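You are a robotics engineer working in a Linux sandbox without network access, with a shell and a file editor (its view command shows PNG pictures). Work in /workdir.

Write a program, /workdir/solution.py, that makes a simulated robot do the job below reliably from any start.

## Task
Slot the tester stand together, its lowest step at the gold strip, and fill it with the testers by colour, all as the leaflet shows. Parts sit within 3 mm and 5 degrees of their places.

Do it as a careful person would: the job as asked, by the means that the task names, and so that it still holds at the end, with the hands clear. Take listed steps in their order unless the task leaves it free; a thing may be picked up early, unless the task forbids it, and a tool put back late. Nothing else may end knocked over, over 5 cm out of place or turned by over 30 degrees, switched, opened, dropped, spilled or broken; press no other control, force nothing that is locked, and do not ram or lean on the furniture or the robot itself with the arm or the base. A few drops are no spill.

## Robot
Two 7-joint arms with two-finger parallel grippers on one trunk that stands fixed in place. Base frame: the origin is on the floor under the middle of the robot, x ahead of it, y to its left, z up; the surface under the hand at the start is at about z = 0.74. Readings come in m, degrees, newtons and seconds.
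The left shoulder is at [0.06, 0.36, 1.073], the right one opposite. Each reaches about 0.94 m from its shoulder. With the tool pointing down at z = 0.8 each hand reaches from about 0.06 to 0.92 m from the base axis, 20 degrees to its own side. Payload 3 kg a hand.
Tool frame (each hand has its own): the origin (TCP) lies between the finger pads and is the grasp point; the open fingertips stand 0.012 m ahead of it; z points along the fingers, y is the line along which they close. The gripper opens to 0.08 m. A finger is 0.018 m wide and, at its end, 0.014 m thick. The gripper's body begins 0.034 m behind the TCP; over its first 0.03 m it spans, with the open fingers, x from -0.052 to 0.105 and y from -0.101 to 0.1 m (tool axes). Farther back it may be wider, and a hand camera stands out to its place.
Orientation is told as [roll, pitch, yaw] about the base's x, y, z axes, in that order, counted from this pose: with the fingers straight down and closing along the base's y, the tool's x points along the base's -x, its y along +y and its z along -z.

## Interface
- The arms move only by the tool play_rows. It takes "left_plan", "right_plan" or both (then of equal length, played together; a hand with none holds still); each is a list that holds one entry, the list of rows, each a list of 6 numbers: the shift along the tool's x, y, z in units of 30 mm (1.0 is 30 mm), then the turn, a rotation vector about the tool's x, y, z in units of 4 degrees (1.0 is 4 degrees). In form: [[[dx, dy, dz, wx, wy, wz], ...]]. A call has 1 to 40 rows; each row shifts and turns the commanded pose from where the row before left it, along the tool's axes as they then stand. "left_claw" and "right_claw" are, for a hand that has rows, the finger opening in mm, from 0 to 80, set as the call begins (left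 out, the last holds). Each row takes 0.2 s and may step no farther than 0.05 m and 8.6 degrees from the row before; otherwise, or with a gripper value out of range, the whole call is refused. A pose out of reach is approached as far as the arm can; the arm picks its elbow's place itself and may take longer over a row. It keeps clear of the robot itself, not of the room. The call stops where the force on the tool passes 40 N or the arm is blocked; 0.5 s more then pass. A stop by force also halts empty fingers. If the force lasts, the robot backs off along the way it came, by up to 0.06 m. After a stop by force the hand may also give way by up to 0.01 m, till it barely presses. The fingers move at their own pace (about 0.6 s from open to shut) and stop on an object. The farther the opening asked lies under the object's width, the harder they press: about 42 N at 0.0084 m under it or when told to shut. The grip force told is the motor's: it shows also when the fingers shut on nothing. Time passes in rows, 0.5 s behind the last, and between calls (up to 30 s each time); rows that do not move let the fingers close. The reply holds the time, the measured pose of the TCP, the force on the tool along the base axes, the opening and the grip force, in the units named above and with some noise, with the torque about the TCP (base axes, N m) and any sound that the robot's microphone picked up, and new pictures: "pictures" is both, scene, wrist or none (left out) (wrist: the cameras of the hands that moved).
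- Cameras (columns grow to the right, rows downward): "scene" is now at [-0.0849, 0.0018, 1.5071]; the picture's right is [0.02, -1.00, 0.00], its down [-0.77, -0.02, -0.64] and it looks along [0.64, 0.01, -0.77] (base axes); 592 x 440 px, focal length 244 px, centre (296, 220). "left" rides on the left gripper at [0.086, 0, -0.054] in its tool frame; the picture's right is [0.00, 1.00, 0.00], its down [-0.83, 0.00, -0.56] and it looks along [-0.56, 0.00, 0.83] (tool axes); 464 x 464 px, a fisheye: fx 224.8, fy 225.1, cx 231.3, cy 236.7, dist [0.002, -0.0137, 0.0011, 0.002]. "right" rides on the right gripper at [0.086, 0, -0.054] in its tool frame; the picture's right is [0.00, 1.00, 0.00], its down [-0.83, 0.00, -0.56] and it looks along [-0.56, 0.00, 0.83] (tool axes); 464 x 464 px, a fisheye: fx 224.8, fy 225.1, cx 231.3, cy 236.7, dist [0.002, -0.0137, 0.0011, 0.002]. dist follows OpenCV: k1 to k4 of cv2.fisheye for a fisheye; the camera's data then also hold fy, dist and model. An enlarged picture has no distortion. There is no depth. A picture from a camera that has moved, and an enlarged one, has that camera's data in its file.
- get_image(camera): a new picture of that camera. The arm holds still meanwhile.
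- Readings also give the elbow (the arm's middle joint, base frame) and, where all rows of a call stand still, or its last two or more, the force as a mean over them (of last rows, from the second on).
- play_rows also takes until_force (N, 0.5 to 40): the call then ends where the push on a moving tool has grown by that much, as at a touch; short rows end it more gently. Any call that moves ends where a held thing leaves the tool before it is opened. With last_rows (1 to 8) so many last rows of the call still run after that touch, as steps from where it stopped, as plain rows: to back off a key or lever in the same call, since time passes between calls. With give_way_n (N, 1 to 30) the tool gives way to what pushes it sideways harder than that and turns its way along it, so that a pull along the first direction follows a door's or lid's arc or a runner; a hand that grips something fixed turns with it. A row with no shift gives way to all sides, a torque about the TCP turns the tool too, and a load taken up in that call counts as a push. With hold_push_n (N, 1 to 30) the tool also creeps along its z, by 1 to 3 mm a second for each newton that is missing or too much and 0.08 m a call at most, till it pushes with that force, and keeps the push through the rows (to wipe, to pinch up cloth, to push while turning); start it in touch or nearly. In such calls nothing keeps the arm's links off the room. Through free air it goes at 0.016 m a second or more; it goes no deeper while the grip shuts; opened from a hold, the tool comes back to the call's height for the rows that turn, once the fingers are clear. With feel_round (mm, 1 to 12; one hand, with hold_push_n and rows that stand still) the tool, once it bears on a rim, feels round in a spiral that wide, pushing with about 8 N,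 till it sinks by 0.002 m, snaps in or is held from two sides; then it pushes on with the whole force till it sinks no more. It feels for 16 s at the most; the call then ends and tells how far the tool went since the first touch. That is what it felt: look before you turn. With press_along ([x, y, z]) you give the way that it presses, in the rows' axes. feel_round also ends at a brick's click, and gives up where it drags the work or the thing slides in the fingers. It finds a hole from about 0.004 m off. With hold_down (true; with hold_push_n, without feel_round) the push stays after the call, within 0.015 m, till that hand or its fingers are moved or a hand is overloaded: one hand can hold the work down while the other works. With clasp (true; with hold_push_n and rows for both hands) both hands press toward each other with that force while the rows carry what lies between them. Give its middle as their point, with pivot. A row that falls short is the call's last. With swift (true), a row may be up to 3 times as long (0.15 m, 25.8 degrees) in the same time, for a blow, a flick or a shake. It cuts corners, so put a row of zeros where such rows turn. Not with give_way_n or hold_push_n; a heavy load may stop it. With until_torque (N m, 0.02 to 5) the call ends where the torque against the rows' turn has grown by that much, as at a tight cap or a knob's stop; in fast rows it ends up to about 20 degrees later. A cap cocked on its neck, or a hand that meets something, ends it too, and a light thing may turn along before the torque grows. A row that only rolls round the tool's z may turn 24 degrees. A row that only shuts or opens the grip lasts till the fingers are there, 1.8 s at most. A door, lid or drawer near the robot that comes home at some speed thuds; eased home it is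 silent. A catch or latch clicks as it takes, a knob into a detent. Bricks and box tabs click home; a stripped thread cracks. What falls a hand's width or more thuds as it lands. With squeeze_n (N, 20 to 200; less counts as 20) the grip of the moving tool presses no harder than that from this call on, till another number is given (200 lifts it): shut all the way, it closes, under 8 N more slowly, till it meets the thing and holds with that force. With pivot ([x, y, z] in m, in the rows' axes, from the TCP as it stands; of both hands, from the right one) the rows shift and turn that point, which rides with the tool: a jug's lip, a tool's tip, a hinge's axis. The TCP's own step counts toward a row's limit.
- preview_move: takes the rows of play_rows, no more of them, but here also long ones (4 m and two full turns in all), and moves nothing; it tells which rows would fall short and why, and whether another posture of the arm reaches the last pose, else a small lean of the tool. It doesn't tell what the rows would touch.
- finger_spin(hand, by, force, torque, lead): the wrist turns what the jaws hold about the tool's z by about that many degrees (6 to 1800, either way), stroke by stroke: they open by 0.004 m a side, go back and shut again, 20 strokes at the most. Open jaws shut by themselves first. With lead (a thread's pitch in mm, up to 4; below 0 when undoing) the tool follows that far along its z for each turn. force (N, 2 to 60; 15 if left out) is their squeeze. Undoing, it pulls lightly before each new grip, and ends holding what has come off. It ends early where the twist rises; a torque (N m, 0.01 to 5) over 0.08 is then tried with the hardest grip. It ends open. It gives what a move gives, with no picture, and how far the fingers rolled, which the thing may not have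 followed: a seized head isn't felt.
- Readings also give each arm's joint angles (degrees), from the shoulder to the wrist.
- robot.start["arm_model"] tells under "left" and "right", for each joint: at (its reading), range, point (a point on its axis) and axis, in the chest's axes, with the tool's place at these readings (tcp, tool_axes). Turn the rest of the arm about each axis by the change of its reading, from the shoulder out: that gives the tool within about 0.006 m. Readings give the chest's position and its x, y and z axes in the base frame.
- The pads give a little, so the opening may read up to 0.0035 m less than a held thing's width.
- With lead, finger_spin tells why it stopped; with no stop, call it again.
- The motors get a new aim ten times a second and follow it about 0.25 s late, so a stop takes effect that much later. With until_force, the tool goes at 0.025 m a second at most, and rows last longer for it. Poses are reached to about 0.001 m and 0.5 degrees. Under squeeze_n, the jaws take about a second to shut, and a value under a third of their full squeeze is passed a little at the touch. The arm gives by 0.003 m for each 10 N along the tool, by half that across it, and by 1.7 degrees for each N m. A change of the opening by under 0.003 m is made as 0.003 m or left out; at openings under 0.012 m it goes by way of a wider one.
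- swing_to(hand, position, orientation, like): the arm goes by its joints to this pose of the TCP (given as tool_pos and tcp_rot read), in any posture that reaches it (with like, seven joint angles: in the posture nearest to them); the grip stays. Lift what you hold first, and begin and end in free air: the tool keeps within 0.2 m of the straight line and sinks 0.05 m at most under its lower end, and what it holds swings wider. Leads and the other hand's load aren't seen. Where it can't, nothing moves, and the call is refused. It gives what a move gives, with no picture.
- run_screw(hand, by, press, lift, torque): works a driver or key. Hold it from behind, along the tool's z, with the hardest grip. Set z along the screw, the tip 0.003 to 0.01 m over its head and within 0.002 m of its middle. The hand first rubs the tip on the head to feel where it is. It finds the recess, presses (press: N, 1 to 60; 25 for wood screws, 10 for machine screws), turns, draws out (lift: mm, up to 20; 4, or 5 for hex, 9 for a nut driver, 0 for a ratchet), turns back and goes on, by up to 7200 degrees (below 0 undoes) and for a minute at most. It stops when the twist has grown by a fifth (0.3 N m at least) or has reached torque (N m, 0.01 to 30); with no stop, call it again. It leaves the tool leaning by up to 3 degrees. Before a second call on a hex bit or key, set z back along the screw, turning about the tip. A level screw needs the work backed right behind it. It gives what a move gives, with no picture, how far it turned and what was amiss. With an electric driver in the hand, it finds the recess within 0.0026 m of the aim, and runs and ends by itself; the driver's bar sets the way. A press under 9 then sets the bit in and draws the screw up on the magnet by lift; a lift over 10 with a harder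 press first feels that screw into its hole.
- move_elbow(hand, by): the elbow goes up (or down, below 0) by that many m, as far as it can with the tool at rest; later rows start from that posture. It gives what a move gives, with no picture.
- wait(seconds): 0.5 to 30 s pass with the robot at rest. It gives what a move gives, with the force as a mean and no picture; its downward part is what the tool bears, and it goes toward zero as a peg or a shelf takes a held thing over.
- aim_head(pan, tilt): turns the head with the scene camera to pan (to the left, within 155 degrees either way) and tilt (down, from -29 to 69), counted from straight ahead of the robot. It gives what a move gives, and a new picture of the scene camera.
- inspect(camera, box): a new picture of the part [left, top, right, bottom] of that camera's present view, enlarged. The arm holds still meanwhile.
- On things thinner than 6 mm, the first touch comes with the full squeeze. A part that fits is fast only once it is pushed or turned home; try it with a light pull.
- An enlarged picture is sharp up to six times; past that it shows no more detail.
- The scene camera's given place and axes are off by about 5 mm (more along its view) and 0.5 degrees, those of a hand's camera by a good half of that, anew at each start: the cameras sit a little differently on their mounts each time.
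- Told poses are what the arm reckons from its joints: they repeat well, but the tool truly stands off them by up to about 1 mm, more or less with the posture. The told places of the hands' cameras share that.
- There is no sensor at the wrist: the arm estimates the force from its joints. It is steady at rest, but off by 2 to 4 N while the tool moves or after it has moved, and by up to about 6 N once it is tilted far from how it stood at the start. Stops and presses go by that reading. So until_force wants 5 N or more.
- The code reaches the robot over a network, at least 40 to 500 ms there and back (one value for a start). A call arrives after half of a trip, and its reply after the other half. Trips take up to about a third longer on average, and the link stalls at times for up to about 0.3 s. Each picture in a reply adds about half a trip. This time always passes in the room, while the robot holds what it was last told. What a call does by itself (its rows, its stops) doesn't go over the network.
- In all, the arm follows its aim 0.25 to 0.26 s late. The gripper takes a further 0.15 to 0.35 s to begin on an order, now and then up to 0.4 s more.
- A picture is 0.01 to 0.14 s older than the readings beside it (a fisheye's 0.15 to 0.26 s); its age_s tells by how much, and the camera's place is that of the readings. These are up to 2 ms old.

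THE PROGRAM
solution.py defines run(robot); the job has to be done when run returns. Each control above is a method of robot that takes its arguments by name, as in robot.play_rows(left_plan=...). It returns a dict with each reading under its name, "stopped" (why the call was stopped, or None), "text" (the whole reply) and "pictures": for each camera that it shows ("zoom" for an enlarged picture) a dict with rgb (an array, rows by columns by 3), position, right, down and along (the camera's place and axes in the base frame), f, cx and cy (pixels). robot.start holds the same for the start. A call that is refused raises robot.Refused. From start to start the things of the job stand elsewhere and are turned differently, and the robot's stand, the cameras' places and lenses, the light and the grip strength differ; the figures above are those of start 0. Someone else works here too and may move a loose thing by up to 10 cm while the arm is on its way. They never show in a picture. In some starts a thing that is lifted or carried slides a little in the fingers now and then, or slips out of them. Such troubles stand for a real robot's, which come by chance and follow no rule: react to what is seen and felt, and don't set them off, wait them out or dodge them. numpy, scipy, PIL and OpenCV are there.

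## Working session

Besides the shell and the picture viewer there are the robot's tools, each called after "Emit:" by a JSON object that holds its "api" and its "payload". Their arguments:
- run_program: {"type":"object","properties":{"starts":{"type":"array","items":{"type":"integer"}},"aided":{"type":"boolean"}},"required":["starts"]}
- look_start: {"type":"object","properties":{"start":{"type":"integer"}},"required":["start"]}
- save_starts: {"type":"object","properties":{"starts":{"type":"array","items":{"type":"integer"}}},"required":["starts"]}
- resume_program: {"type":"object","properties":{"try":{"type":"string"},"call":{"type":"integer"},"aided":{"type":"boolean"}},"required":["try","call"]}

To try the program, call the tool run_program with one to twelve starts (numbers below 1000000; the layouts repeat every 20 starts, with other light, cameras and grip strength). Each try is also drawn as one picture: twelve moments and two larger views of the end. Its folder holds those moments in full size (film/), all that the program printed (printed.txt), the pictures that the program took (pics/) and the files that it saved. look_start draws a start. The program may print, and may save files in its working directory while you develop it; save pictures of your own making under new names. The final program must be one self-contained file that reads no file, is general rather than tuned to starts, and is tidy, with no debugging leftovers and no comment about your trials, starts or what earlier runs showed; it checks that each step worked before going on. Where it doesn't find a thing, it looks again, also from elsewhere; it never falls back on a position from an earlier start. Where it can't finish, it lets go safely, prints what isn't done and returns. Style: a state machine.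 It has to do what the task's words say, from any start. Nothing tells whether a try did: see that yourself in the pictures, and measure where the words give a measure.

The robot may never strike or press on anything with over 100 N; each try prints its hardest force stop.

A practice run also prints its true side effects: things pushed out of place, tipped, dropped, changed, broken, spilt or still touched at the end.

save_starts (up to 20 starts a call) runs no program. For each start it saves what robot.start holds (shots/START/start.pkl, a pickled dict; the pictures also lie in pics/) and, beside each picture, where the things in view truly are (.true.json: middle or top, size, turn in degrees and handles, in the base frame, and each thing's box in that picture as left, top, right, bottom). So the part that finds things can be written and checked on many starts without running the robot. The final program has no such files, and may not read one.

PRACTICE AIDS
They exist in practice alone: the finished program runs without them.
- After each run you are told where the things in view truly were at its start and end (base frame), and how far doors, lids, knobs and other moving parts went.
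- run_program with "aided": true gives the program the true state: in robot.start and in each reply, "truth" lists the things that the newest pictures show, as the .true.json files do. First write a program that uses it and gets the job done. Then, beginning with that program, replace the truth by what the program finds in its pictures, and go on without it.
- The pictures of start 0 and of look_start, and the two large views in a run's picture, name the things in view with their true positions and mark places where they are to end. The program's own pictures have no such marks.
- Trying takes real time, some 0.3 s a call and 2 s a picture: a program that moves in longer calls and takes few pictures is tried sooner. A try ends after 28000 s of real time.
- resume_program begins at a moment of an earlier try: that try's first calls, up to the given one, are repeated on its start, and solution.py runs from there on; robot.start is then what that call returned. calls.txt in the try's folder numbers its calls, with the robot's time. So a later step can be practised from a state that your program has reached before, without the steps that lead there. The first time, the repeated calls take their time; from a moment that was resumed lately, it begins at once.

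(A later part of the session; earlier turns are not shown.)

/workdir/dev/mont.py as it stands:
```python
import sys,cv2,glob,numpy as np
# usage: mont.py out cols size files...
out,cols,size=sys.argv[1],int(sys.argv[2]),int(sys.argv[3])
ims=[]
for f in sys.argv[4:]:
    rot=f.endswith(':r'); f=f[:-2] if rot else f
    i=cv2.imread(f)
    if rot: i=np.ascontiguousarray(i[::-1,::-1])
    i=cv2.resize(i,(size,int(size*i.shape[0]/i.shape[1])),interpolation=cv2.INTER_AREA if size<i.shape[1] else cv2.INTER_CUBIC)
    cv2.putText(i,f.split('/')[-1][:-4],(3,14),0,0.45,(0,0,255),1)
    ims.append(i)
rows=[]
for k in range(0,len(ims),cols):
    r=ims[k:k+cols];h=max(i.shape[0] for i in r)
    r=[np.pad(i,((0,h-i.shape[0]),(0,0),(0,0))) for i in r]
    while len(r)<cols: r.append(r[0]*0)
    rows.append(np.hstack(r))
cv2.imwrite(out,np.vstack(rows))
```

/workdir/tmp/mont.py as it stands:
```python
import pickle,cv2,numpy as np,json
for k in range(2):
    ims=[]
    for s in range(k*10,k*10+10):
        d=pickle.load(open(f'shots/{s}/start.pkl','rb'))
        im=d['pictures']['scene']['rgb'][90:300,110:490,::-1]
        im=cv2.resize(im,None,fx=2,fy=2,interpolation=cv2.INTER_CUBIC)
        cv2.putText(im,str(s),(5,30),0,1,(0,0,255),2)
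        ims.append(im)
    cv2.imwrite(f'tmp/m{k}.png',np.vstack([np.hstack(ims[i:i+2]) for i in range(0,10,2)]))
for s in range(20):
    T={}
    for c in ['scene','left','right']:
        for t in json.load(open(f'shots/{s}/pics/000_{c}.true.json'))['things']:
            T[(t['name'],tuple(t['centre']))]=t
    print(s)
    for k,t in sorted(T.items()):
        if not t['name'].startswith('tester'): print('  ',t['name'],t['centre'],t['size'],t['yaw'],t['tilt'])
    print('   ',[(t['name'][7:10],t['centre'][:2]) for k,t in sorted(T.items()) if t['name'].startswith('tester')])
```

```bash
cd /workdir; cat src/00_head.py src/70_job.py | head -c 29000
```

```text
"""Slot the tester stand together and fill it with the testers, as its leaflet shows.

The job runs as a state machine (class Job). Things are found by their colours and then measured by
fitting their edges in the pictures; each one is measured again in the fingers and in its seat.
Lengths are in millimetres and angles in degrees; a pose is a 4 x 4 matrix in the base frame.
"""
from dataclasses import dataclass
from functools import cache, cached_property
from itertools import product

import cv2
import numpy as np
from scipy.ndimage import gaussian_filter, map_coordinates
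from scipy.optimize import least_squares
from scipy.spatial import cKDTree
from scipy.spatial.transform import Rotation

TABLE_Z = 740.0


# ---------------------------------------------------------------------------------------------------
# Poses
# ---------------------------------------------------------------------------------------------------

def frame(position=(0, 0, 0), axes=None):
    pose = np.eye(4)
    pose[:3, 3] = position
    if axes is not None:
        pose[:3, :3] = axes
    return pose


def shift(x=0.0, y=0.0, z=0.0):
    return frame((x, y, z))


def turn(x=0.0, y=0.0, z=0.0):
    """A turn by a rotation vector."""
    return frame(axes=Rotation.from_rotvec([x, y, z], degrees=True).as_matrix())


def nudge(change):
    """The pose for six numbers: a shift and a rotation vector."""
    return shift(*change[:3]) @ turn(*change[3:6])


def nudges(changes):
    """The poses for many rows of six numbers."""
    poses = np.tile(np.eye(4), (len(changes), 1, 1))
    poses[:, :3, 3], poses[:, :3, :3] = changes[:, :3], Rotation.from_rotvec(changes[:, 3:], degrees=True).as_matrix()
    return poses


def change_of(pose):
    """The six numbers of a pose; the reverse of nudge."""
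    return np.r_[pose[:3, 3], Rotation.from_matrix(pose[:3, :3]).as_rotvec(degrees=True)]


def inverse(pose):
    return np.linalg.inv(pose)


def apply(pose, points):
    return np.asarray(points, float) @ pose[:3, :3].T + pose[:3, 3]


def spread(points, poses):
    """The points at each of many poses."""
    return points @ poses[:, :3, :3].transpose(0, 2, 1) + poses[:, None, :3, 3]


def yaw_of(pose):
    """How far a pose is turned about the vertical, judged by its y axis."""
    return np.degrees(np.arctan2(-pose[0, 1], pose[1, 1]))


def tilt_of(pose):
    return np.degrees(np.arccos(np.clip(pose[2, 2], -1, 1)))


def raised(pose, height):
    return shift(z=height) @ pose


def distance(a, b):
    return float(np.linalg.norm(a[:3, 3] - b[:3, 3]))


def angle_between(a, b):
    return float(np.linalg.norm(change_of(inverse(a) @ b)[3:]))


def unit(vectors):
    vectors = np.asarray(vectors, float)
    return vectors / np.maximum(np.linalg.norm(vectors, axis=-1, keepdims=True), 1e-9)


def grid(*axes):
    return np.stack(np.meshgrid(*axes, indexing="ij"), -1).reshape(-1, len(axes))


def slab(x0, x1, y0, y1, z, step=22):
    return grid(*[np.linspace(a, b, int((b - a) / step) + 1) for a, b in ((x0, x1), (y0, y1))], [z])


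def circle(radius, count=24, centre=(0, 0)):
    angles = np.arange(count) * 2 * np.pi / count
    return np.c_[np.cos(angles), np.sin(angles)] * radius + centre


def rectangle(x0, x1, y0, y1):
    return np.array([(x0, y0), (x1, y0), (x1, y1), (x0, y1)], float)


# ---------------------------------------------------------------------------------------------------
# The job
# ---------------------------------------------------------------------------------------------------

MOST_STEPS = 120    # for the whole job
DRAG_PUSH = 16      # N on the plinth while it is drawn over the table
SEARCH_SPOTS = ((400, -480), (400, 480), (640, -520), (640, 520), (400, -170), (400, 170), (720, -170), (720, 170))
SEARCH_HEIGHT = 270
HOME_WITHIN = 4.0   # how far over its seat a thing may be let go
# For a thing that has caught: its shift in each next try, along it and across it.
RETRY_SHIFTS = ((0, 0), (0, 0), (0, 1), (0, -1), (1.2, 0), (-1.2, 0), (0, 2), (0, -2), (2.2, 0), (-2.2, 0))


class Job:
    """A state machine: each state is a method that returns the next one."""

    def __init__(self, robot):
        self.link = Link(robot)
        self.left, self.right = self.arms = [Arm(self.link, side) for side in ("left", "right")]
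        self.world = World()
        self.planner = Planner(self.world, self.arms)
        self.head_eye = View(robot.start["pictures"]["scene"]).eye
        self.scene_correction = np.eye(4)
        self.plan = None
        self.workplace = None  # where the plinth is to be drawn
        self.surveyed = False
        self.doubted = []      # the testers that were looked at again after the stand was filled
        self.steps = 0

    def run(self):
        state = self.survey
        while state:
            try:
                state = state()
            except (Stopped, self.link.robot.Refused):
                state = self.recover

    # -- States -------------------------------------------------------------------------------------

    def survey(self):
        """Find the things from the head, and set all three cameras right against the plinth."""
        world = self.world
        whole, *scene = self.scene_views()
        world.table = table_outline(whole)
        for thing in (world.plinth, world.rack, world.leaflet):
            world.find(thing, scene)
        if world.plinth.local is None and not self.look_for([world.plinth]):
            return self.finish
        for arm in self.arms:
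            self.calibrate(arm)
        self.scene_correction, _ = fit_camera([scene], world.plinth.pose, (5, 5, 12, 0.5, 0.5, 0.5), 0.3,
                                              world.solids([world.plinth]))
        for thing in world.things[1:]:
            world.find(thing, scene, upright=True)
        self.look_for(world.missing(), from_head=False)
        self.workplace = self.planner.workplace()
        self.surveyed = True
        return self.choose

    def choose(self):
        """Plan the next step."""
        world, planner = self.world, self.planner
        world.note_losses()
        self.plan, waiting = None, world.waiting()
        self.steps += 1
        if self.steps > MOST_STEPS or any(thing.failures >= MOST_FAILURES for thing in waiting):
            return self.finish
        if not waiting:
            return self.review
        thing, sign, free = waiting[0], world.sign, self.free_arms()
        for held in world.held():
            if held is thing or held is not sign:
                return self.choose_for_held(held, held is thing and self.workplace is None)
        if world.sought():
            return self.search
        if self.workplace is not None:
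            way = planner.plinth_way(self.workplace, planner.plan_drag(self.workplace, free)[1])
            return self.take if self.clear(way, 12, world.loose_testers(), free) else self.draw_plinth
        if thing in (world.brace, sign) and sign.parent not in self.arms:  # in the rack, it bars the way to the brace
            self.plan = planner.plan(sign, free, [])
            return self.take if self.plan else self.failed(thing)
        self.plan = planner.plan_seating(thing, free)
        return self.take if self.plan else self.choose_for_barred(thing, free)

    def choose_for_barred(self, thing, free):
        """Plan what has to happen first, where none of the free arms can bring a thing to its seat."""
        world, planner = self.world, self.planner
        others = [tester for tester in world.loose_testers() if tester is not thing]
        self.plan = planner.plan_seating(thing, self.arms, others)
        if self.plan and self.plan.arm not in free:
            return self.hand_over
        if self.plan:
            return self.take if self.clear(planner.hand_space(self.plan), 30, others, free) else self.failed(thing)
        thing.failures += 1
        room = max(planner.seating_room(thing, arm, [world.plinth.pose])[0] for arm in free)
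        if not thing.is_round or room < LEAST_ROOM:
            self.workplace = planner.workplace()
            return self.choose
        if self.set_aside(thing, free):
            return self.take
        reach = planner.plan(thing, free, [], ignoring=others)
        return self.take if reach and self.clear(planner.hand_space(reach), 30, others, free) else self.choose

    def choose_for_held(self, thing, seating):
        """Plan where a thing that is in the fingers goes."""
        planner = self.planner
        fit_to_seat = seating and (thing.is_round or not thing.grip.lying)
        self.plan = planner.plan_held(thing, planner.seat_goals(thing), True) if fit_to_seat else None
        if self.plan:
            return self.put
        thing.failures += seating
        if thing is self.world.sign or thing.grip.lying and thing in (self.world.brace, *self.world.shelves):
            in_other_hand = self.world.children(self.other(thing.parent))
            if not in_other_hand:
                return self.hand_over
            thing = in_other_hand[0]
        self.plan = planner.plan_held(thing, planner.spare_goals(thing), False)
        return self.lay_down if self.plan else self.finish

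    def clear(self, space, gap, testers, arms):
        """Plan to set aside the nearest of the testers within gap of the points in space; tells whether one can be."""
        gaps = {tester: clearance(space, moved(tester.shape.solids, tester.pose)) for tester in testers}
        return any(gaps[tester] < gap and self.set_aside(tester, arms, space) for tester in sorted(gaps, key=gaps.get))

    def set_aside(self, thing, arms, keep_clear=()):
        """Plan to put a tester out of the way, or where an arm can take it; tells whether it can be done."""
        self.plan = self.planner.plan(thing, arms, self.planner.spare_goals(thing, keep_clear))
        return self.plan is not None

    def failed(self, thing):
        thing.failures += 1
        if self.plan and self.plan.thing is thing:
            thing.bad_plans += (self.plan,)
        return self.choose

    def search(self):
        """Look for a thing that is not where it was."""
        thing = self.world.sought()
        for arm in self.arms:
            arm.glide(raised(arm.aim, max(0, TABLE_Z + SEARCH_HEIGHT - arm.aim[2, 3])))
        if not (self.look_for_dropped(thing) or self.look_for([thing])):
            thing.failures += MOST_FAILURES // 3
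        return self.choose

    def relocate(self):
        """The plinth or the rack doesn't show where it was: look for both from the head."""
        world, views = self.world, self.scene_views()[1:]
        for base in (world.plinth, world.rack):
            world.find_loaded(base, views, world.measure(base, views))
        return self.failed(self.plan.thing)

    def draw_plinth(self):
        """Draw the plinth over the table by one of its slots, to where all its seats are in reach."""
        world, plinth = self.world, self.world.plinth
        arm, hook = self.planner.plan_drag(self.workplace, self.free_arms())
        plinth.failures += 1
        if not arm or plinth.failures > MOST_FAILURES:
            self.workplace = None
            return self.choose
        hover = raised(plinth.pose @ hook, 110)
        self.park(self.other(arm))
        self.travel(arm, hover)
        view = arm.look(hover, opening=80)
        shown = world.track_around(self.workplace[:3, 3], view, plinth)
        if shown and distance(raised(plinth.pose @ hook, 110), hover) < 10:
            arm.glide(raised(plinth.pose @ hook, 12), step=25, rest=1)
            arm.glide(raised(plinth.pose @ hook, -3), until_force=8)
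            arm.drag((self.workplace - plinth.pose)[:2, 3], DRAG_PUSH)
            plinth.set(shift(*(arm.pose - plinth.pose @ hook)[:2, 3]) @ plinth.pose)
            world.track(plinth, arm.look(raised(arm.aim, 100)))
        self.workplace = self.planner.workplace()
        return self.choose

    def take(self):
        """Look at the thing from close above, grip it and lift it."""
        world, plan = self.world, self.plan
        arm, thing = plan.arm, plan.thing
        self.park(self.other(arm))
        hover = self.hover_over(plan)
        self.travel(arm, hover)
        view = arm.look(hover, opening=plan.grip.opening)
        if not world.track_around(hover[:3, 3], view, thing.parent or thing):
            if thing.parent is world.rack:
                return self.relocate
            thing.forget()
            return self.failed(thing)
        stand = thing.pose
        if distance(self.hover_over(plan), hover) > 15 or not self.planner.is_clear(plan) or not self.grasp(plan):
            return self.failed(thing)
        arm.glide(raised(arm.aim, 25), step=10)
        if arm.gap < plan.grip.width - 4:  # it has slid down, and hangs by its tip
            self.let_go(plan, stand)
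            return self.failed(thing)
        return self.choose if plan.goal is None else self.put if plan.seating else self.lay_down

    def hand_over(self):
        """Pass the held part to the other hand."""
        part = self.world.held()[0]
        giver, taker, opening = part.parent, self.other(part.parent), part.grip.opening + 10
        meeting = self.planner.meeting(part)
        self.park(taker)
        self.travel(giver, meeting)
        if not self.world.measure_hold(part, self.with_side_view(giver.look(meeting), giver, part)):
            return self.failed(part)
        plan = Plan(part, taker, part.grips[0], 180)
        hover = self.hover_over(plan)
        self.travel(taker, hover @ shift(z=-60))
        view = taker.look(hover, opening=plan.grip.opening)
        hand = moved(fingers(giver.gap) + PALM, giver.pose)
        part.set(fit_pose(part.shape, [view], part.pose, (2, 2, 1.5, 0.3, 0.5, 0.5), hand).pose, giver)
        leaver = taker
        if self.grasp(plan):
            giver.set_fingers(opening)
            leaver = giver
        leaver.glide(leaver.aim @ shift(z=-100))
        self.park(leaver)
        return self.choose if leaver is giver else self.failed(part)

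    def put(self):
        """Carry the thing over its seat, line it up by the camera, slide it down and let go."""
        world, plan = self.world, self.plan
        arm, thing = plan.arm, plan.thing
        self.park(self.other(arm))
        goal = expected = world.plinth.pose @ plan.goal
        self.travel(arm, raised(goal, thing.depth + 40) @ inverse(thing.local))
        for stage in range(2):
            low = raised(goal, thing.depth + 14) @ inverse(thing.local)
            if stage:
                arm.glide(raised(low, arm.aim[2, 3] - low[2, 3]), raised(low, 20), step=30)
                arm.glide(low, until_force=9)
            view = arm.look()
            if not world.track(world.plinth, view):
                return self.relocate
            if thing is world.brace and world.note_perched(world.cheeks, view):
                return self.failed(thing)
            if not world.measure_hold(thing, self.with_side_view(view, arm, thing)):
                return self.failed(thing)
            goal = world.measure_seat(thing, plan.goal, view)
            if distance(goal, expected) > 12:
                return self.failed(thing)
        height = self.slide_in(plan, goal)
        if height > HOME_WITHIN:
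            thing.catches += 1
            if height < thing.depth:  # set straight again, it comes out without lifting what it is caught in
                arm.glide(raised(goal, height) @ inverse(thing.local), until_force=9)
            arm.glide(raised(arm.aim, thing.depth + 20), step=10)
            return self.failed(thing)
        arm.set_fingers(plan.grip.release)
        thing.parent, thing.local = world.plinth, plan.goal
        return self.check

    def check(self):
        """Back away and see whether the thing stands in its seat."""
        world, plan = self.world, self.plan
        arm, thing = plan.arm, plan.thing
        for _ in range(2):
            view = arm.look(raised(arm.aim, 55), step=20)
            world.track(world.plinth, view)
            fit = world.measure_seated(thing, self.with_side_view(view, arm, thing), thing.pose)
            if fit.quality > 0.45 and thing.is_seated_at(fit.pose):
                return self.choose
        if fit.quality > 0.45:
            thing.set(fit.pose)
        else:
            thing.forget()
        return self.failed(thing)

    def review(self):
        """Look the filled stand over with all cameras, and go closer to a tester that doesn't show in its seat."""
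        world = self.world
        seated = [thing for thing in world.testers if thing.parent is world.plinth]
        for arm in self.arms:
            self.park(arm)
        views = [self.stand_view(arm, [thing.surroundings for thing in seated]) for arm in (None, *self.arms)]
        for thing in seated:
            fit = world.measure_seated(thing, views, thing.pose)
            if thing not in self.doubted and not (fit.quality > 0.5 and thing.is_seated_at(fit.pose)):
                self.doubted.append(thing)
                self.plan = plan = self.planner.plan_seating(thing, self.arms, seated)
                if plan:
                    self.travel(plan.arm, raised(world.plinth.pose @ plan.goal @ plan.grip.tool, 45))
                    return self.check
        return self.finish

    def lay_down(self):
        """Set the held thing down on the table."""
        plan = self.plan
        arm, thing = plan.arm, plan.thing
        self.park(self.other(arm))
        self.travel(arm, raised(plan.goal, thing.depth + 40) @ inverse(thing.local))
        self.world.measure_hold(thing, [arm.look()])
        if arm.is_empty:
            return self.failed(thing)
        arm.glide(*[raised(plan.goal, thing.depth + height) @ inverse(thing.local) for height in (40, 6)], step=30)
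        self.let_go(plan, plan.goal)
        return self.choose

    def recover(self):
        """After a stop or a refusal: see what the hands still hold, and start the step anew."""
        self.steps += 5
        self.link.call("wait", seconds=1)  # till the fingers have come to rest
        for arm in self.arms:
            arm.aim = arm.pose
        if self.steps > MOST_STEPS + 20:
            return self.report
        if not self.surveyed:
            return self.survey if self.steps < MOST_STEPS else self.finish
        return self.failed(self.plan.thing) if self.plan else self.choose

    def finish(self):
        """Set down what the hands still hold, and take them away."""
        self.world.note_losses()
        for thing in self.world.held():
            self.plan = self.planner.plan_held(thing, self.planner.spare_goals(thing), False)
            if self.plan:
                return self.lay_down
        for arm in self.arms:
            self.park(arm)
        return self.report

    def report(self):
        undone = [thing.name for thing in self.world.unseated()]
        print("Not done: " + ", ".join(undone) if undone else "The stand is built and filled.")

    # -- Moves --------------------------------------------------------------------------------------

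    def other(self, arm):
        return self.right if arm is self.left else self.left

    def free_arms(self):
        return [arm for arm in self.arms if not self.world.children(arm)]

    def arm_near(self, spot):
        return min(self.free_arms(), key=lambda arm: np.linalg.norm(arm.chain.shoulder[:2] - spot))

    def travel(self, arm, goal):
        """Rise, and swing over to a pose at or above the goal."""
        if distance(arm.aim, goal) > 3 or angle_between(arm.aim, goal) > 2:
            for _ in range(3):  # the arm picks its own posture as it rises, and the swings depend on that
                start, swings = self.planner.route(arm, goal)
                if distance(start, arm.aim) < 2:
                    break
                arm.glide(start)
            for poses, joints in swings:
                arm.swing(poses, joints)

    def park(self, arm):
        """Take a hand to its own side, from where its camera overlooks the table."""
        yaw = 42 if self.world.children(arm) else 72  # a held board hides what lies straight ahead
        pose = tool_pose((360, arm.outward * 600, 1130), -arm.outward * yaw, 28)
        if distance(arm.aim, pose) > 10:
            self.travel(arm, pose)

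    def hover_over(self, plan):
        """The pose over the grip at which the fingertips are well above the thing and any tester."""
        thing = plan.thing
        if thing in self.world.shelves and thing.parent in self.arms:  # it is passed on sideways
            return plan.pick @ shift(z=-60)
        post = 40 * (thing.shape is CHEEK and not thing.is_lying)  # the fingers go down beside it
        top = max(apply(thing.pose, thing.shape.skin)[:, 2].max() - post, TABLE_Z + 90)
        return raised(plan.pick, top + 30 - plan.pick[2, 3])

    def grasp(self, plan):
        """Go down from the hover and shut the fingers; tells whether they hold the thing."""
        arm, grip, hover = plan.arm, plan.grip, self.hover_over(plan)
        up = np.array([0, 0, 1]) if grip.lying else plan.thing.pose[:3, 2]
        arm.glide(hover, shift(*up * min(36, distance(hover, plan.pick))) @ plan.pick, step=25)
        arm.glide(plan.pick, until_force=10)
        if distance(arm.pose, plan.pick) < 4:
            if arm.set_fingers(0) and abs(arm.gap + 0.8 - grip.width) < 2.5:
                plan.thing.hold(arm, grip, plan.thing.pose @ turn(z=plan.turn))
                return True
            arm.set_fingers(grip.opening)
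        arm.glide(hover)
        return False

    def let_go(self, plan, goal):
        """Lower the held thing till it stands on the table, open the fingers and back away."""
        arm, thing = plan.arm, plan.thing
        arm.glide(raised(goal, -4) @ inverse(thing.local), until_force=9)
        # The sign tips over if it has room to lean.
        arm.set_fingers(plan.grip.width + 3 if thing is self.world.sign else plan.grip.release)
        thing.set(goal)
        arm.glide(raised(arm.aim, 55), step=20)

    def slide_in(self, plan, goal):
        """Lower the held thing to its goal; tells how far short of that it stays."""
        arm, thing = plan.arm, plan.thing
        aside = shift(*RETRY_SHIFTS[thing.catches % len(RETRY_SHIFTS)])
        way = [*(thing.entry or [shift(z=thing.depth + 6)]), shift(z=-2.5)]
        way = [goal @ aside @ pose @ inverse(thing.local) for pose in way]
        arm.glide(way[0], rest=1)
        arm.glide(*way[1:], until_force=14 if thing in self.world.shelves else 9)
        height = self.height_left(arm, thing, goal)
        if HOME_WITHIN < height < thing.depth + 3 and thing.is_round:
            arm.feel_for_pocket()
        elif HOME_WITHIN < height < thing.bite:
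            arm.glide(raised(goal, -4) @ inverse(thing.local), until_force=22)
        else:
            return height
        return self.height_left(arm, thing, goal)

    def height_left(self, arm, thing, goal):
        """How far a held thing stands over its goal; a flat part is measured anew, since it may turn in the fingers."""
        if arm.is_empty:
            return np.inf
        if not thing.is_round and not self.world.measure_hold(thing, self.with_side_view(arm.look(), arm, thing)):
            return np.inf
        return thing.height_over(thing.pose, goal)

    # -- Looks --------------------------------------------------------------------------------------

    def head_view(self):
        return View(self.link.call("aim_head", pan=0, tilt=50)["pictures"]["scene"], self.scene_correction)

    def scene_views(self):
        """The head's whole view, and the table's left and right half enlarged, with the arms out of the way."""
        for arm in self.arms:
            self.park(arm)
        whole = self.head_view()
        halves = [np.array([(200, y, TABLE_Z) for y in ys] + [(950, y, 900) for y in ys])
                  for ys in ((-20, 580), (-580, 20))]
        return [whole] + [self.link.close_up("scene", whole, half) for half in halves]

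    def stand_view(self, arm, spaces, hand=()):
        """The stand and some sets of points, enlarged from afar by an arm's camera or (None) by the head's."""
        whole = arm.look() if arm else self.head_view()
        points = np.concatenate([*spaces, self.world.plinth.surroundings])
        return self.world.align(self.link.close_up(arm.side if arm else "scene", whole, points, [*hand, *whole.hand]))

    def with_side_view(self, view, arm, thing):
        """An upright board is edge-on to the hand that works it: add a view from the head or the other hand."""
        if thing not in self.world.racked:
            return [view]
        other, pose = self.other(arm), thing.pose
        eyes = {None: self.head_eye, other: other.pose[:3, 3]}
        looker = max(eyes, key=lambda looker: abs(unit(eyes[looker] - pose[:3, 3]) @ pose[:3, 1]))
        return [view, self.stand_view(looker, [thing.surroundings], arm.solids)]

    def look_at(self, arm, point, yaw, height):
        self.park(self.other(arm))
        self.travel(arm, self.planner.viewpoint(arm, point, yaw, height))
        return arm.look()

    def look_for(self, things, from_head=True):
        """Look from the head and then from place after place, till the things are found; tells whether they are."""
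        for spot in [None] * from_head + list(SEARCH_SPOTS):
            if all(thing.local is not None for thing in things):
                break
            views = [self.look_at(self.arm_near(spot), spot, 0, SEARCH_HEIGHT)] if spot else self.scene_views()[1:]
            for thing in self.world.missing():
                self.world.find(thing, views, upright=thing.lost_at is None and not thing.failures)
        return all(thing.local is not None for thing in things)

    def look_for_dropped(self, thing):
        """Look from two sides and from the head at where a thing may have landed; tells whether it is found."""
        for pose in self.world.landings(thing):
            arm = self.arm_near(pose[:2, 3])
            views = [self.look_at(arm, pose[:2, 3] + (0, side * 110), -side * 60, SEARCH_HEIGHT) for side in (1, -1)]
            self.park(arm)
            views.append(self.stand_view(None, [slab(-170, 170, -170, 170, TABLE_Z + 50) + (*pose[:2, 3], 0)]))
            if self.world.find_dropped(thing, views, pose):
                return True
        return False

    def calibrate(self, arm):
        """Set a hand's camera right by looking at the plinth from three sides."""
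        plinth = self.world.plinth
        for height in (200, 230, 180):
            shots = [[self.look_at(arm, plinth.pose[:3, 3], arm.outward * yaw, height)] for yaw in (40, -40, -120)]
            correction, fit = fit_camera(shots, plinth.pose, (4, 4, 4, 0.4, 0.4, 0.4), 8, self.world.solids([plinth]))
            if fit.quality > 0.85:
                arm.camera_correction = correction
                plinth.set(fit.pose)
                return
            self.world.find(plinth, shots[-1])


def run(robot):
    Job(robot).run()
```

```bash
cd /workdir; cat dev/lg.sh; dev/lg.sh 063 400 128 165 190 | grep -v "LOOK" | head -120
```

```text
#!/bin/bash
# lg.sh RUN START FROM TO [width]: the log between two calls
awk -v a=$3 -v b=$4 '{n=substr($2,2)+0} n>=a && n<=b' /workdir/runs/$1_start$2/log.txt | sed 's/stops so far: [0-9]*, the hardest at [0-9]* N//; s/  */ /g' | cut -c1-${5:-150}
231.7 #128 play_ l 1 {'left_claw': 34.0} [ 470.3 54.7 1049.1] [ 0. -19.8 -89.9] F [1.4 0.1 0.4] gap 33.9 
232.9 #129 play_ l 3 [ 470. 88.5 1143.2] [ 0. -19.8 -89.9] F [1.8 1.5 0. ] gap 33.9 
236.2 #130 swing l 0 [ 359.5 599.9 1129.8] [ 0.1 -28.1 -72.2] F [ 2.3 -2.2 1.1] gap 33.9 
236.2 #130 STATE choose
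236.2 #130 STATE take pot shelf left turn 180 grip [1] seating True
239.3 #131 swing r 0 [ 359.3 -600.3 1129.7] [ 0.2 -28. 41.8] F [ 2.6 0.2 -0.9] gap 5.9 
241.9 #132 swing l 0 [529.1 299.7 859.9] [ -0.2 0.1 -87.4] F [ 1.2 0.9 -0.4] gap 33.9 
243.2 #133 play_ l 3 {'left_claw': 35.0} [529. 299.9 860. ] [ -0.2 0. -87.3] F [ 1.2 0.9 -0.6] gap 33.9 
243.2 #133 fit group1 pr 5.0 d [ 0.4 -1.5 -0. 0. -0. -0.1] q 0.99 356 1.0
243.2 #133 fit group1 pr 5.0 d [ 0.4 -1.8 0. 0. -0. -0.1] q 1.00 318 1.0
243.2 #133 fit group1 pr 5.0 d [ 0.2 -1.2 0. 0. -0. 0. ] q 0.98 363 0.9
243.2 #133 fit SPRAY pr 5.0 d [10.6 -0.1 -0. -0. -0. -0. ] q 0.84 152 0.9
245.2 #134 play_ l 4 [529.5 298.2 793.7] [ -0.1 0. -87.4] F [ 0.9 -1.3 1.2] gap 33.9 
247.5 #135 play_ l 1 {'until_force': 10} [529.8 298.1 764.2] [ -0.1 0. -87.4] F [-0.3 -0.2 1.2] gap 33.9 STOP the force on the tool changed by as much as was asked 
248.8 #136 play_ l 3 [528.4 297.8 859.5] [ 0.1 0. -87.3] F [-0.7 -0.7 -1.4] gap 33.9 
248.8 #136 STATE failed pot shelf
248.8 #136 STATE choose
248.8 #136 STATE take pot shelf left turn 180 grip [0] seating True
250.1 #137 swing l 0 [593. 301.2 859.7] [ -0.1 0. -87.3] F [ 1.1 0.9 -1.2] gap 33.9 
251.4 #138 play_ l 3 {'left_claw': 35.0} [593.3 301.4 859.8] [ 0. 0. -87.3] F [ 1.1 0.9 -1.5] gap 33.9 
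251.4 #138 fit group1 pr 5.0 d [ 3.7 -13.7 -0. -0. -0. 0.1] q 0.36 356 1.0
251.4 #138 fit group1 pr 1 d [ 0.2 -1.6 -0. 0. -0. 1.6] q 0.16 356 1.0
251.4 #138 fit group1 pr 16 d [-25.1 -13.6 -0. 0. -0. 0.1] q 0.51 356 1.0
251.4 #138 fit group1 pr 5.0 d [ 0. 0. 0. 0. 0. -0.] q 1.00 318 1.0
251.4 #138 fit group1 pr 5.0 d [-0. -0. 0. 0. 0. -0.] q 0.96 363 0.9
251.4 #138 fit SPRAY pr 5.0 d [-0.4 -0.2 -0. -0. 0. -0. ] q 0.85 85 0.5
251.4 #138 STATE failed pot shelf
251.4 #138 STATE choose
251.4 #138 STATE take pot shelf left turn 180 grip [0] seating True
253.1 #139 swing l 0 [568.1 286.6 859.4] [ 0.1 0. -87.3] F [ 2.3 -1.2 -0.4] gap 33.9 
254.4 #140 play_ l 3 {'left_claw': 35.0} [568.4 286.2 860. ] [ 0. 0. -87.3] F [ 2.6 -1.2 -0.3] gap 33.9 
254.4 #140 fit group1 pr 5.0 d [-0.1 -0.1 -0. 0. -0. 0. ] q 0.59 356 1.0
254.4 #140 fit group1 pr 16 d [-0.1 -0.1 -0. 0. -0. 0. ] q 0.59 356 1.0
254.4 #140 fit group1 pr 5.0 d [-0. 0. 0. 0. -0. 0.] q 1.00 326 1.0
254.4 #140 fit group1 pr 5.0 d [-0. -0.1 0. 0. -0. 0. ] q 0.98 380 1.0
254.4 #140 fit SPRAY pr 5.0 d [-0.4 -0.1 0. -0. 0. -0. ] q 0.85 166 1.0
256.5 #141 play_ l 4 [569.1 286.1 793.8] [ 0.1 0. -87.3] F [ 0.2 -1.3 1.3] gap 33.9 
258.9 #142 play_ l 1 {'until_force': 10} [568.8 286.1 764.1] [ 0.1 0. -87.3] F [ 0. -0.4 -0.2] gap 36.0 STOP the force on the tool changed by as much as was asked 
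260.2 #143 play_ l 3 [568.2 286.8 859.7] [ 0.1 0. -87.3] F [ 0.7 -1.4 0.3] gap 36.0 
260.2 #143 STATE failed pot shelf
260.2 #143 STATE choose
260.2 #143 STATE take pot shelf left turn 180 grip [1] seating True
261.5 #144 swing l 0 [504. 282.7 859.7] [ 0.2 0. -87.2] F [2.7 0.9 0.9] gap 36.0 
262.8 #145 play_ l 3 {'left_claw': 35.0} [504.4 282.8 859.6] [ 0. 0. -87.3] F [2.7 0.8 0.8] gap 36.0 
262.8 #145 fit group1 pr 5.0 d [ 2.1 -0.3 -0. -0. -0. 0. ] q 0.58 356 1.0
262.8 #145 fit group1 pr 16 d [ 2.1 -0.3 -0. -0. -0. 0. ] q 0.58 356 1.0
262.8 #145 fit group1 pr 5.0 d [ 0. 0.1 0. 0. -0. -0. ] q 1.00 310 1.0
262.8 #145 fit group1 pr 5.0 d [ 0. -0.1 0. 0. -0. -0. ] q 0.97 388 1.0
262.8 #145 fit SPRAY pr 5.0 d [ 0.5 -0.1 -0. 0. -0. 0. ] q 0.88 77 0.5
264.8 #146 play_ l 4 [506.9 282.9 793.3] [ 0. 0. -87.3] F [2.4 0.3 0.2] gap 36.0 
266.9 #147 play_ l 1 {'until_force': 10} [506.4 282.9 757.3] [ 0. 0. -87.3] F [1.5 0. 1.1] gap 36.0 
268.2 #148 play_ l 1 {'left_claw': 0.0} [506.3 283. 757. ] [ 0. 0. -87.3] F [ 1.1 -0.1 1.3] gap 25.9 
269.5 #149 play_ l 3 [506.6 283. 781.8] [ 0.1 0. -87.3] F [ 1.5 0.2 -0.3] gap 25.9 
269.5 #149 STATE put pot shelf left turn 180 grip [1] seating True
271.2 #150 play_ l 4 [506.2 283.4 949.4] [ 0. 0. -87.3] F [-0.4 0. -0.9] gap 25.9 
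273.6 #151 swing l 0 [547.7 -89.4 950.3] [ -0.1 -0.2 -97.1] F [ 0.3 -0.5 -1.6] gap 25.9 
274.6 #152 play_ l 2 [547.9 -89.3 949.9] [ -0.1 -0.2 -97. ] F [-0.5 0.3 -1.1] gap 25.9 
274.6 #152 fit group18 pr 5.0 d [ 0.7 0.3 -0. 0. 0. -0.1] q 0.83 900 0.9
274.6 #152 fit POT_SHELF pr 1.2 d [-1.2 0.9 -0.2 0.3 -0.1 0.1] q 0.47 318 0.9
274.6 #152 fit POT_SHELF pr 5 d [-1.4 0.8 -6.1 0.3 -0.3 0.2] q 0.48 318 0.9
274.6 #152 fit POT_SHELF pr 5 d [-1.8 0.1 -6.5 -0.2 -1.2 -0.2] q 0.26 331 0.9
274.6 #152 fit POT_SHELF pr 10 d [-1.4 0.8 -6.1 0.3 -0.3 0.2] q 0.48 318 0.9
274.6 #152 fit group18 pr 1.2 d [-0. -0. -0.3 0. -0. 0. ] q 0.83 902 0.9
277.0 #153 play_ l 5 [547.6 -87.9 849. ] [ 0.4 0.3 -97.1] F [ 1. -1.2 0.6] gap 25.9 
278.5 #154 play_ l 1 {'until_force': 9} [547.4 -87.5 828.5] [ 0.4 0.3 -97.1] F [ 0.1 -0.6 -1.3] gap 25.9 
279.6 #155 play_ l 2 [547.5 -87.4 828.2] [ 0.4 0.3 -97.1] F [ 0.4 -1.1 -1.7] gap 25.9 
279.6 #155 fit group18 pr 5.0 d [ 0.1 -0.6 0. 0. -0. -0. ] q 0.84 375 0.4
279.6 #155 fit POT_SHELF pr 1.2 d [-1.1 1.3 -1. 0.4 -0.2 -1.2] q 0.48 305 0.9
279.6 #155 fit POT_SHELF pr 5 d [-1.9 1.3 -5.9 1.4 0.6 -0.2] q 0.51 312 0.9
279.6 #155 fit POT_SHELF pr 5 d [-4.5 -0.8 -3.7 0.7 -1.8 -0.7] q 0.26 310 0.9
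279.6 #155 fit POT_SHELF pr 10 d [-1.8 1.3 -6. 1.4 0.6 -0.2] q 0.52 312 0.9
279.6 #155 fit group18 pr 1.2 d [ 0.1 0.1 0.5 0. 0. -0. ] q 0.86 366 0.4
281.4 #156 play_ l 2 [547.4 -88.4 822. ] [ -0.4 0.4 -98.4] F [ 1.5 -1.2 3.2] gap 25.9 
283.1 #157 play_ l 1 {'until_force': 14} [548.6 -89.2 808.5] [ 0.9 -0.1 -98.5] F [ 2.3 -2.6 5.7] gap 0.0 STOP the force on the tool changed by as much as was asked 
283.1 #157 SLIDE pot shelf l False end-home [ 1.4 -1.3 6. ] miss -1.0 fails 3
284.6 #158 play_ l 4 [547.4 -88. 837.6] [ 0.7 0. -98.5] F [ 1.1 -0.5 -0.2] gap 0.0 
284.6 #158 STATE failed pot shelf
284.6 #158 STATE choose
284.6 #158 STATE search
286.1 #159 play_ l 4 [ 546.4 -87.9 1010.2] [ 0.7 0. -98.5] F [ 0.9 -0.6 -0.6] gap 0.0 
287.0 #160 play_ r 1 [ 360.2 -599.9 1129.9] [ 0.2 -28. 41.9] F [ 1.4 -0.2 0.1] gap 5.9 
288.1 #161 swing l 0 [ 579.7 -7.4 1006. ] [ -0.2 9.6 -93.4] F [1.3 0.4 0.5] gap 0.0 
289.2 #162 play_ l 2 [ 578.7 -8.2 1005.8] [ -0.2 9.9 -93.5] F [ 1.4 -0.7 0.4] gap 0.0 
292.7 #163 swing l 0 [ 563.4 -153.6 1005.9] [ 0. 10.2 12.9] F [ 0.3 -0.7 -1.5] gap 0.0 
293.8 #164 play_ l 2 [ 563.5 -153.5 1005.8] [ 0. 10.2 12.8] F [ 0.2 -0.7 -1.5] gap 0.0 
297.1 #165 swing l 0 [ 626.6 342.1 1106.7] [-18.6 0.4 -29.3] F [0. 0.1 0. ] gap 0.0 
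```

```bash
cd /workdir; files=""; for s in $(seq 400 411); do files="$files $(ls runs/063_start$s/pics/*zoom.png | tail -3 | head -1)"; done; python3 dev/mont.py tmp/m.png 4 480 $files; echo $files
```

```text
runs/063_start400/pics/477_zoom.png runs/063_start401/pics/499_zoom.png runs/063_start402/pics/477_zoom.png runs/063_start403/pics/428_zoom.png runs/063_start404/pics/447_zoom.png runs/063_start405/pics/457_zoom.png runs/063_start406/pics/460_zoom.png runs/063_start407/pics/514_zoom.png runs/063_start408/pics/460_zoom.png runs/063_start409/pics/481_zoom.png runs/063_start410/pics/479_zoom.png runs/063_start411/pics/458_zoom.png
```

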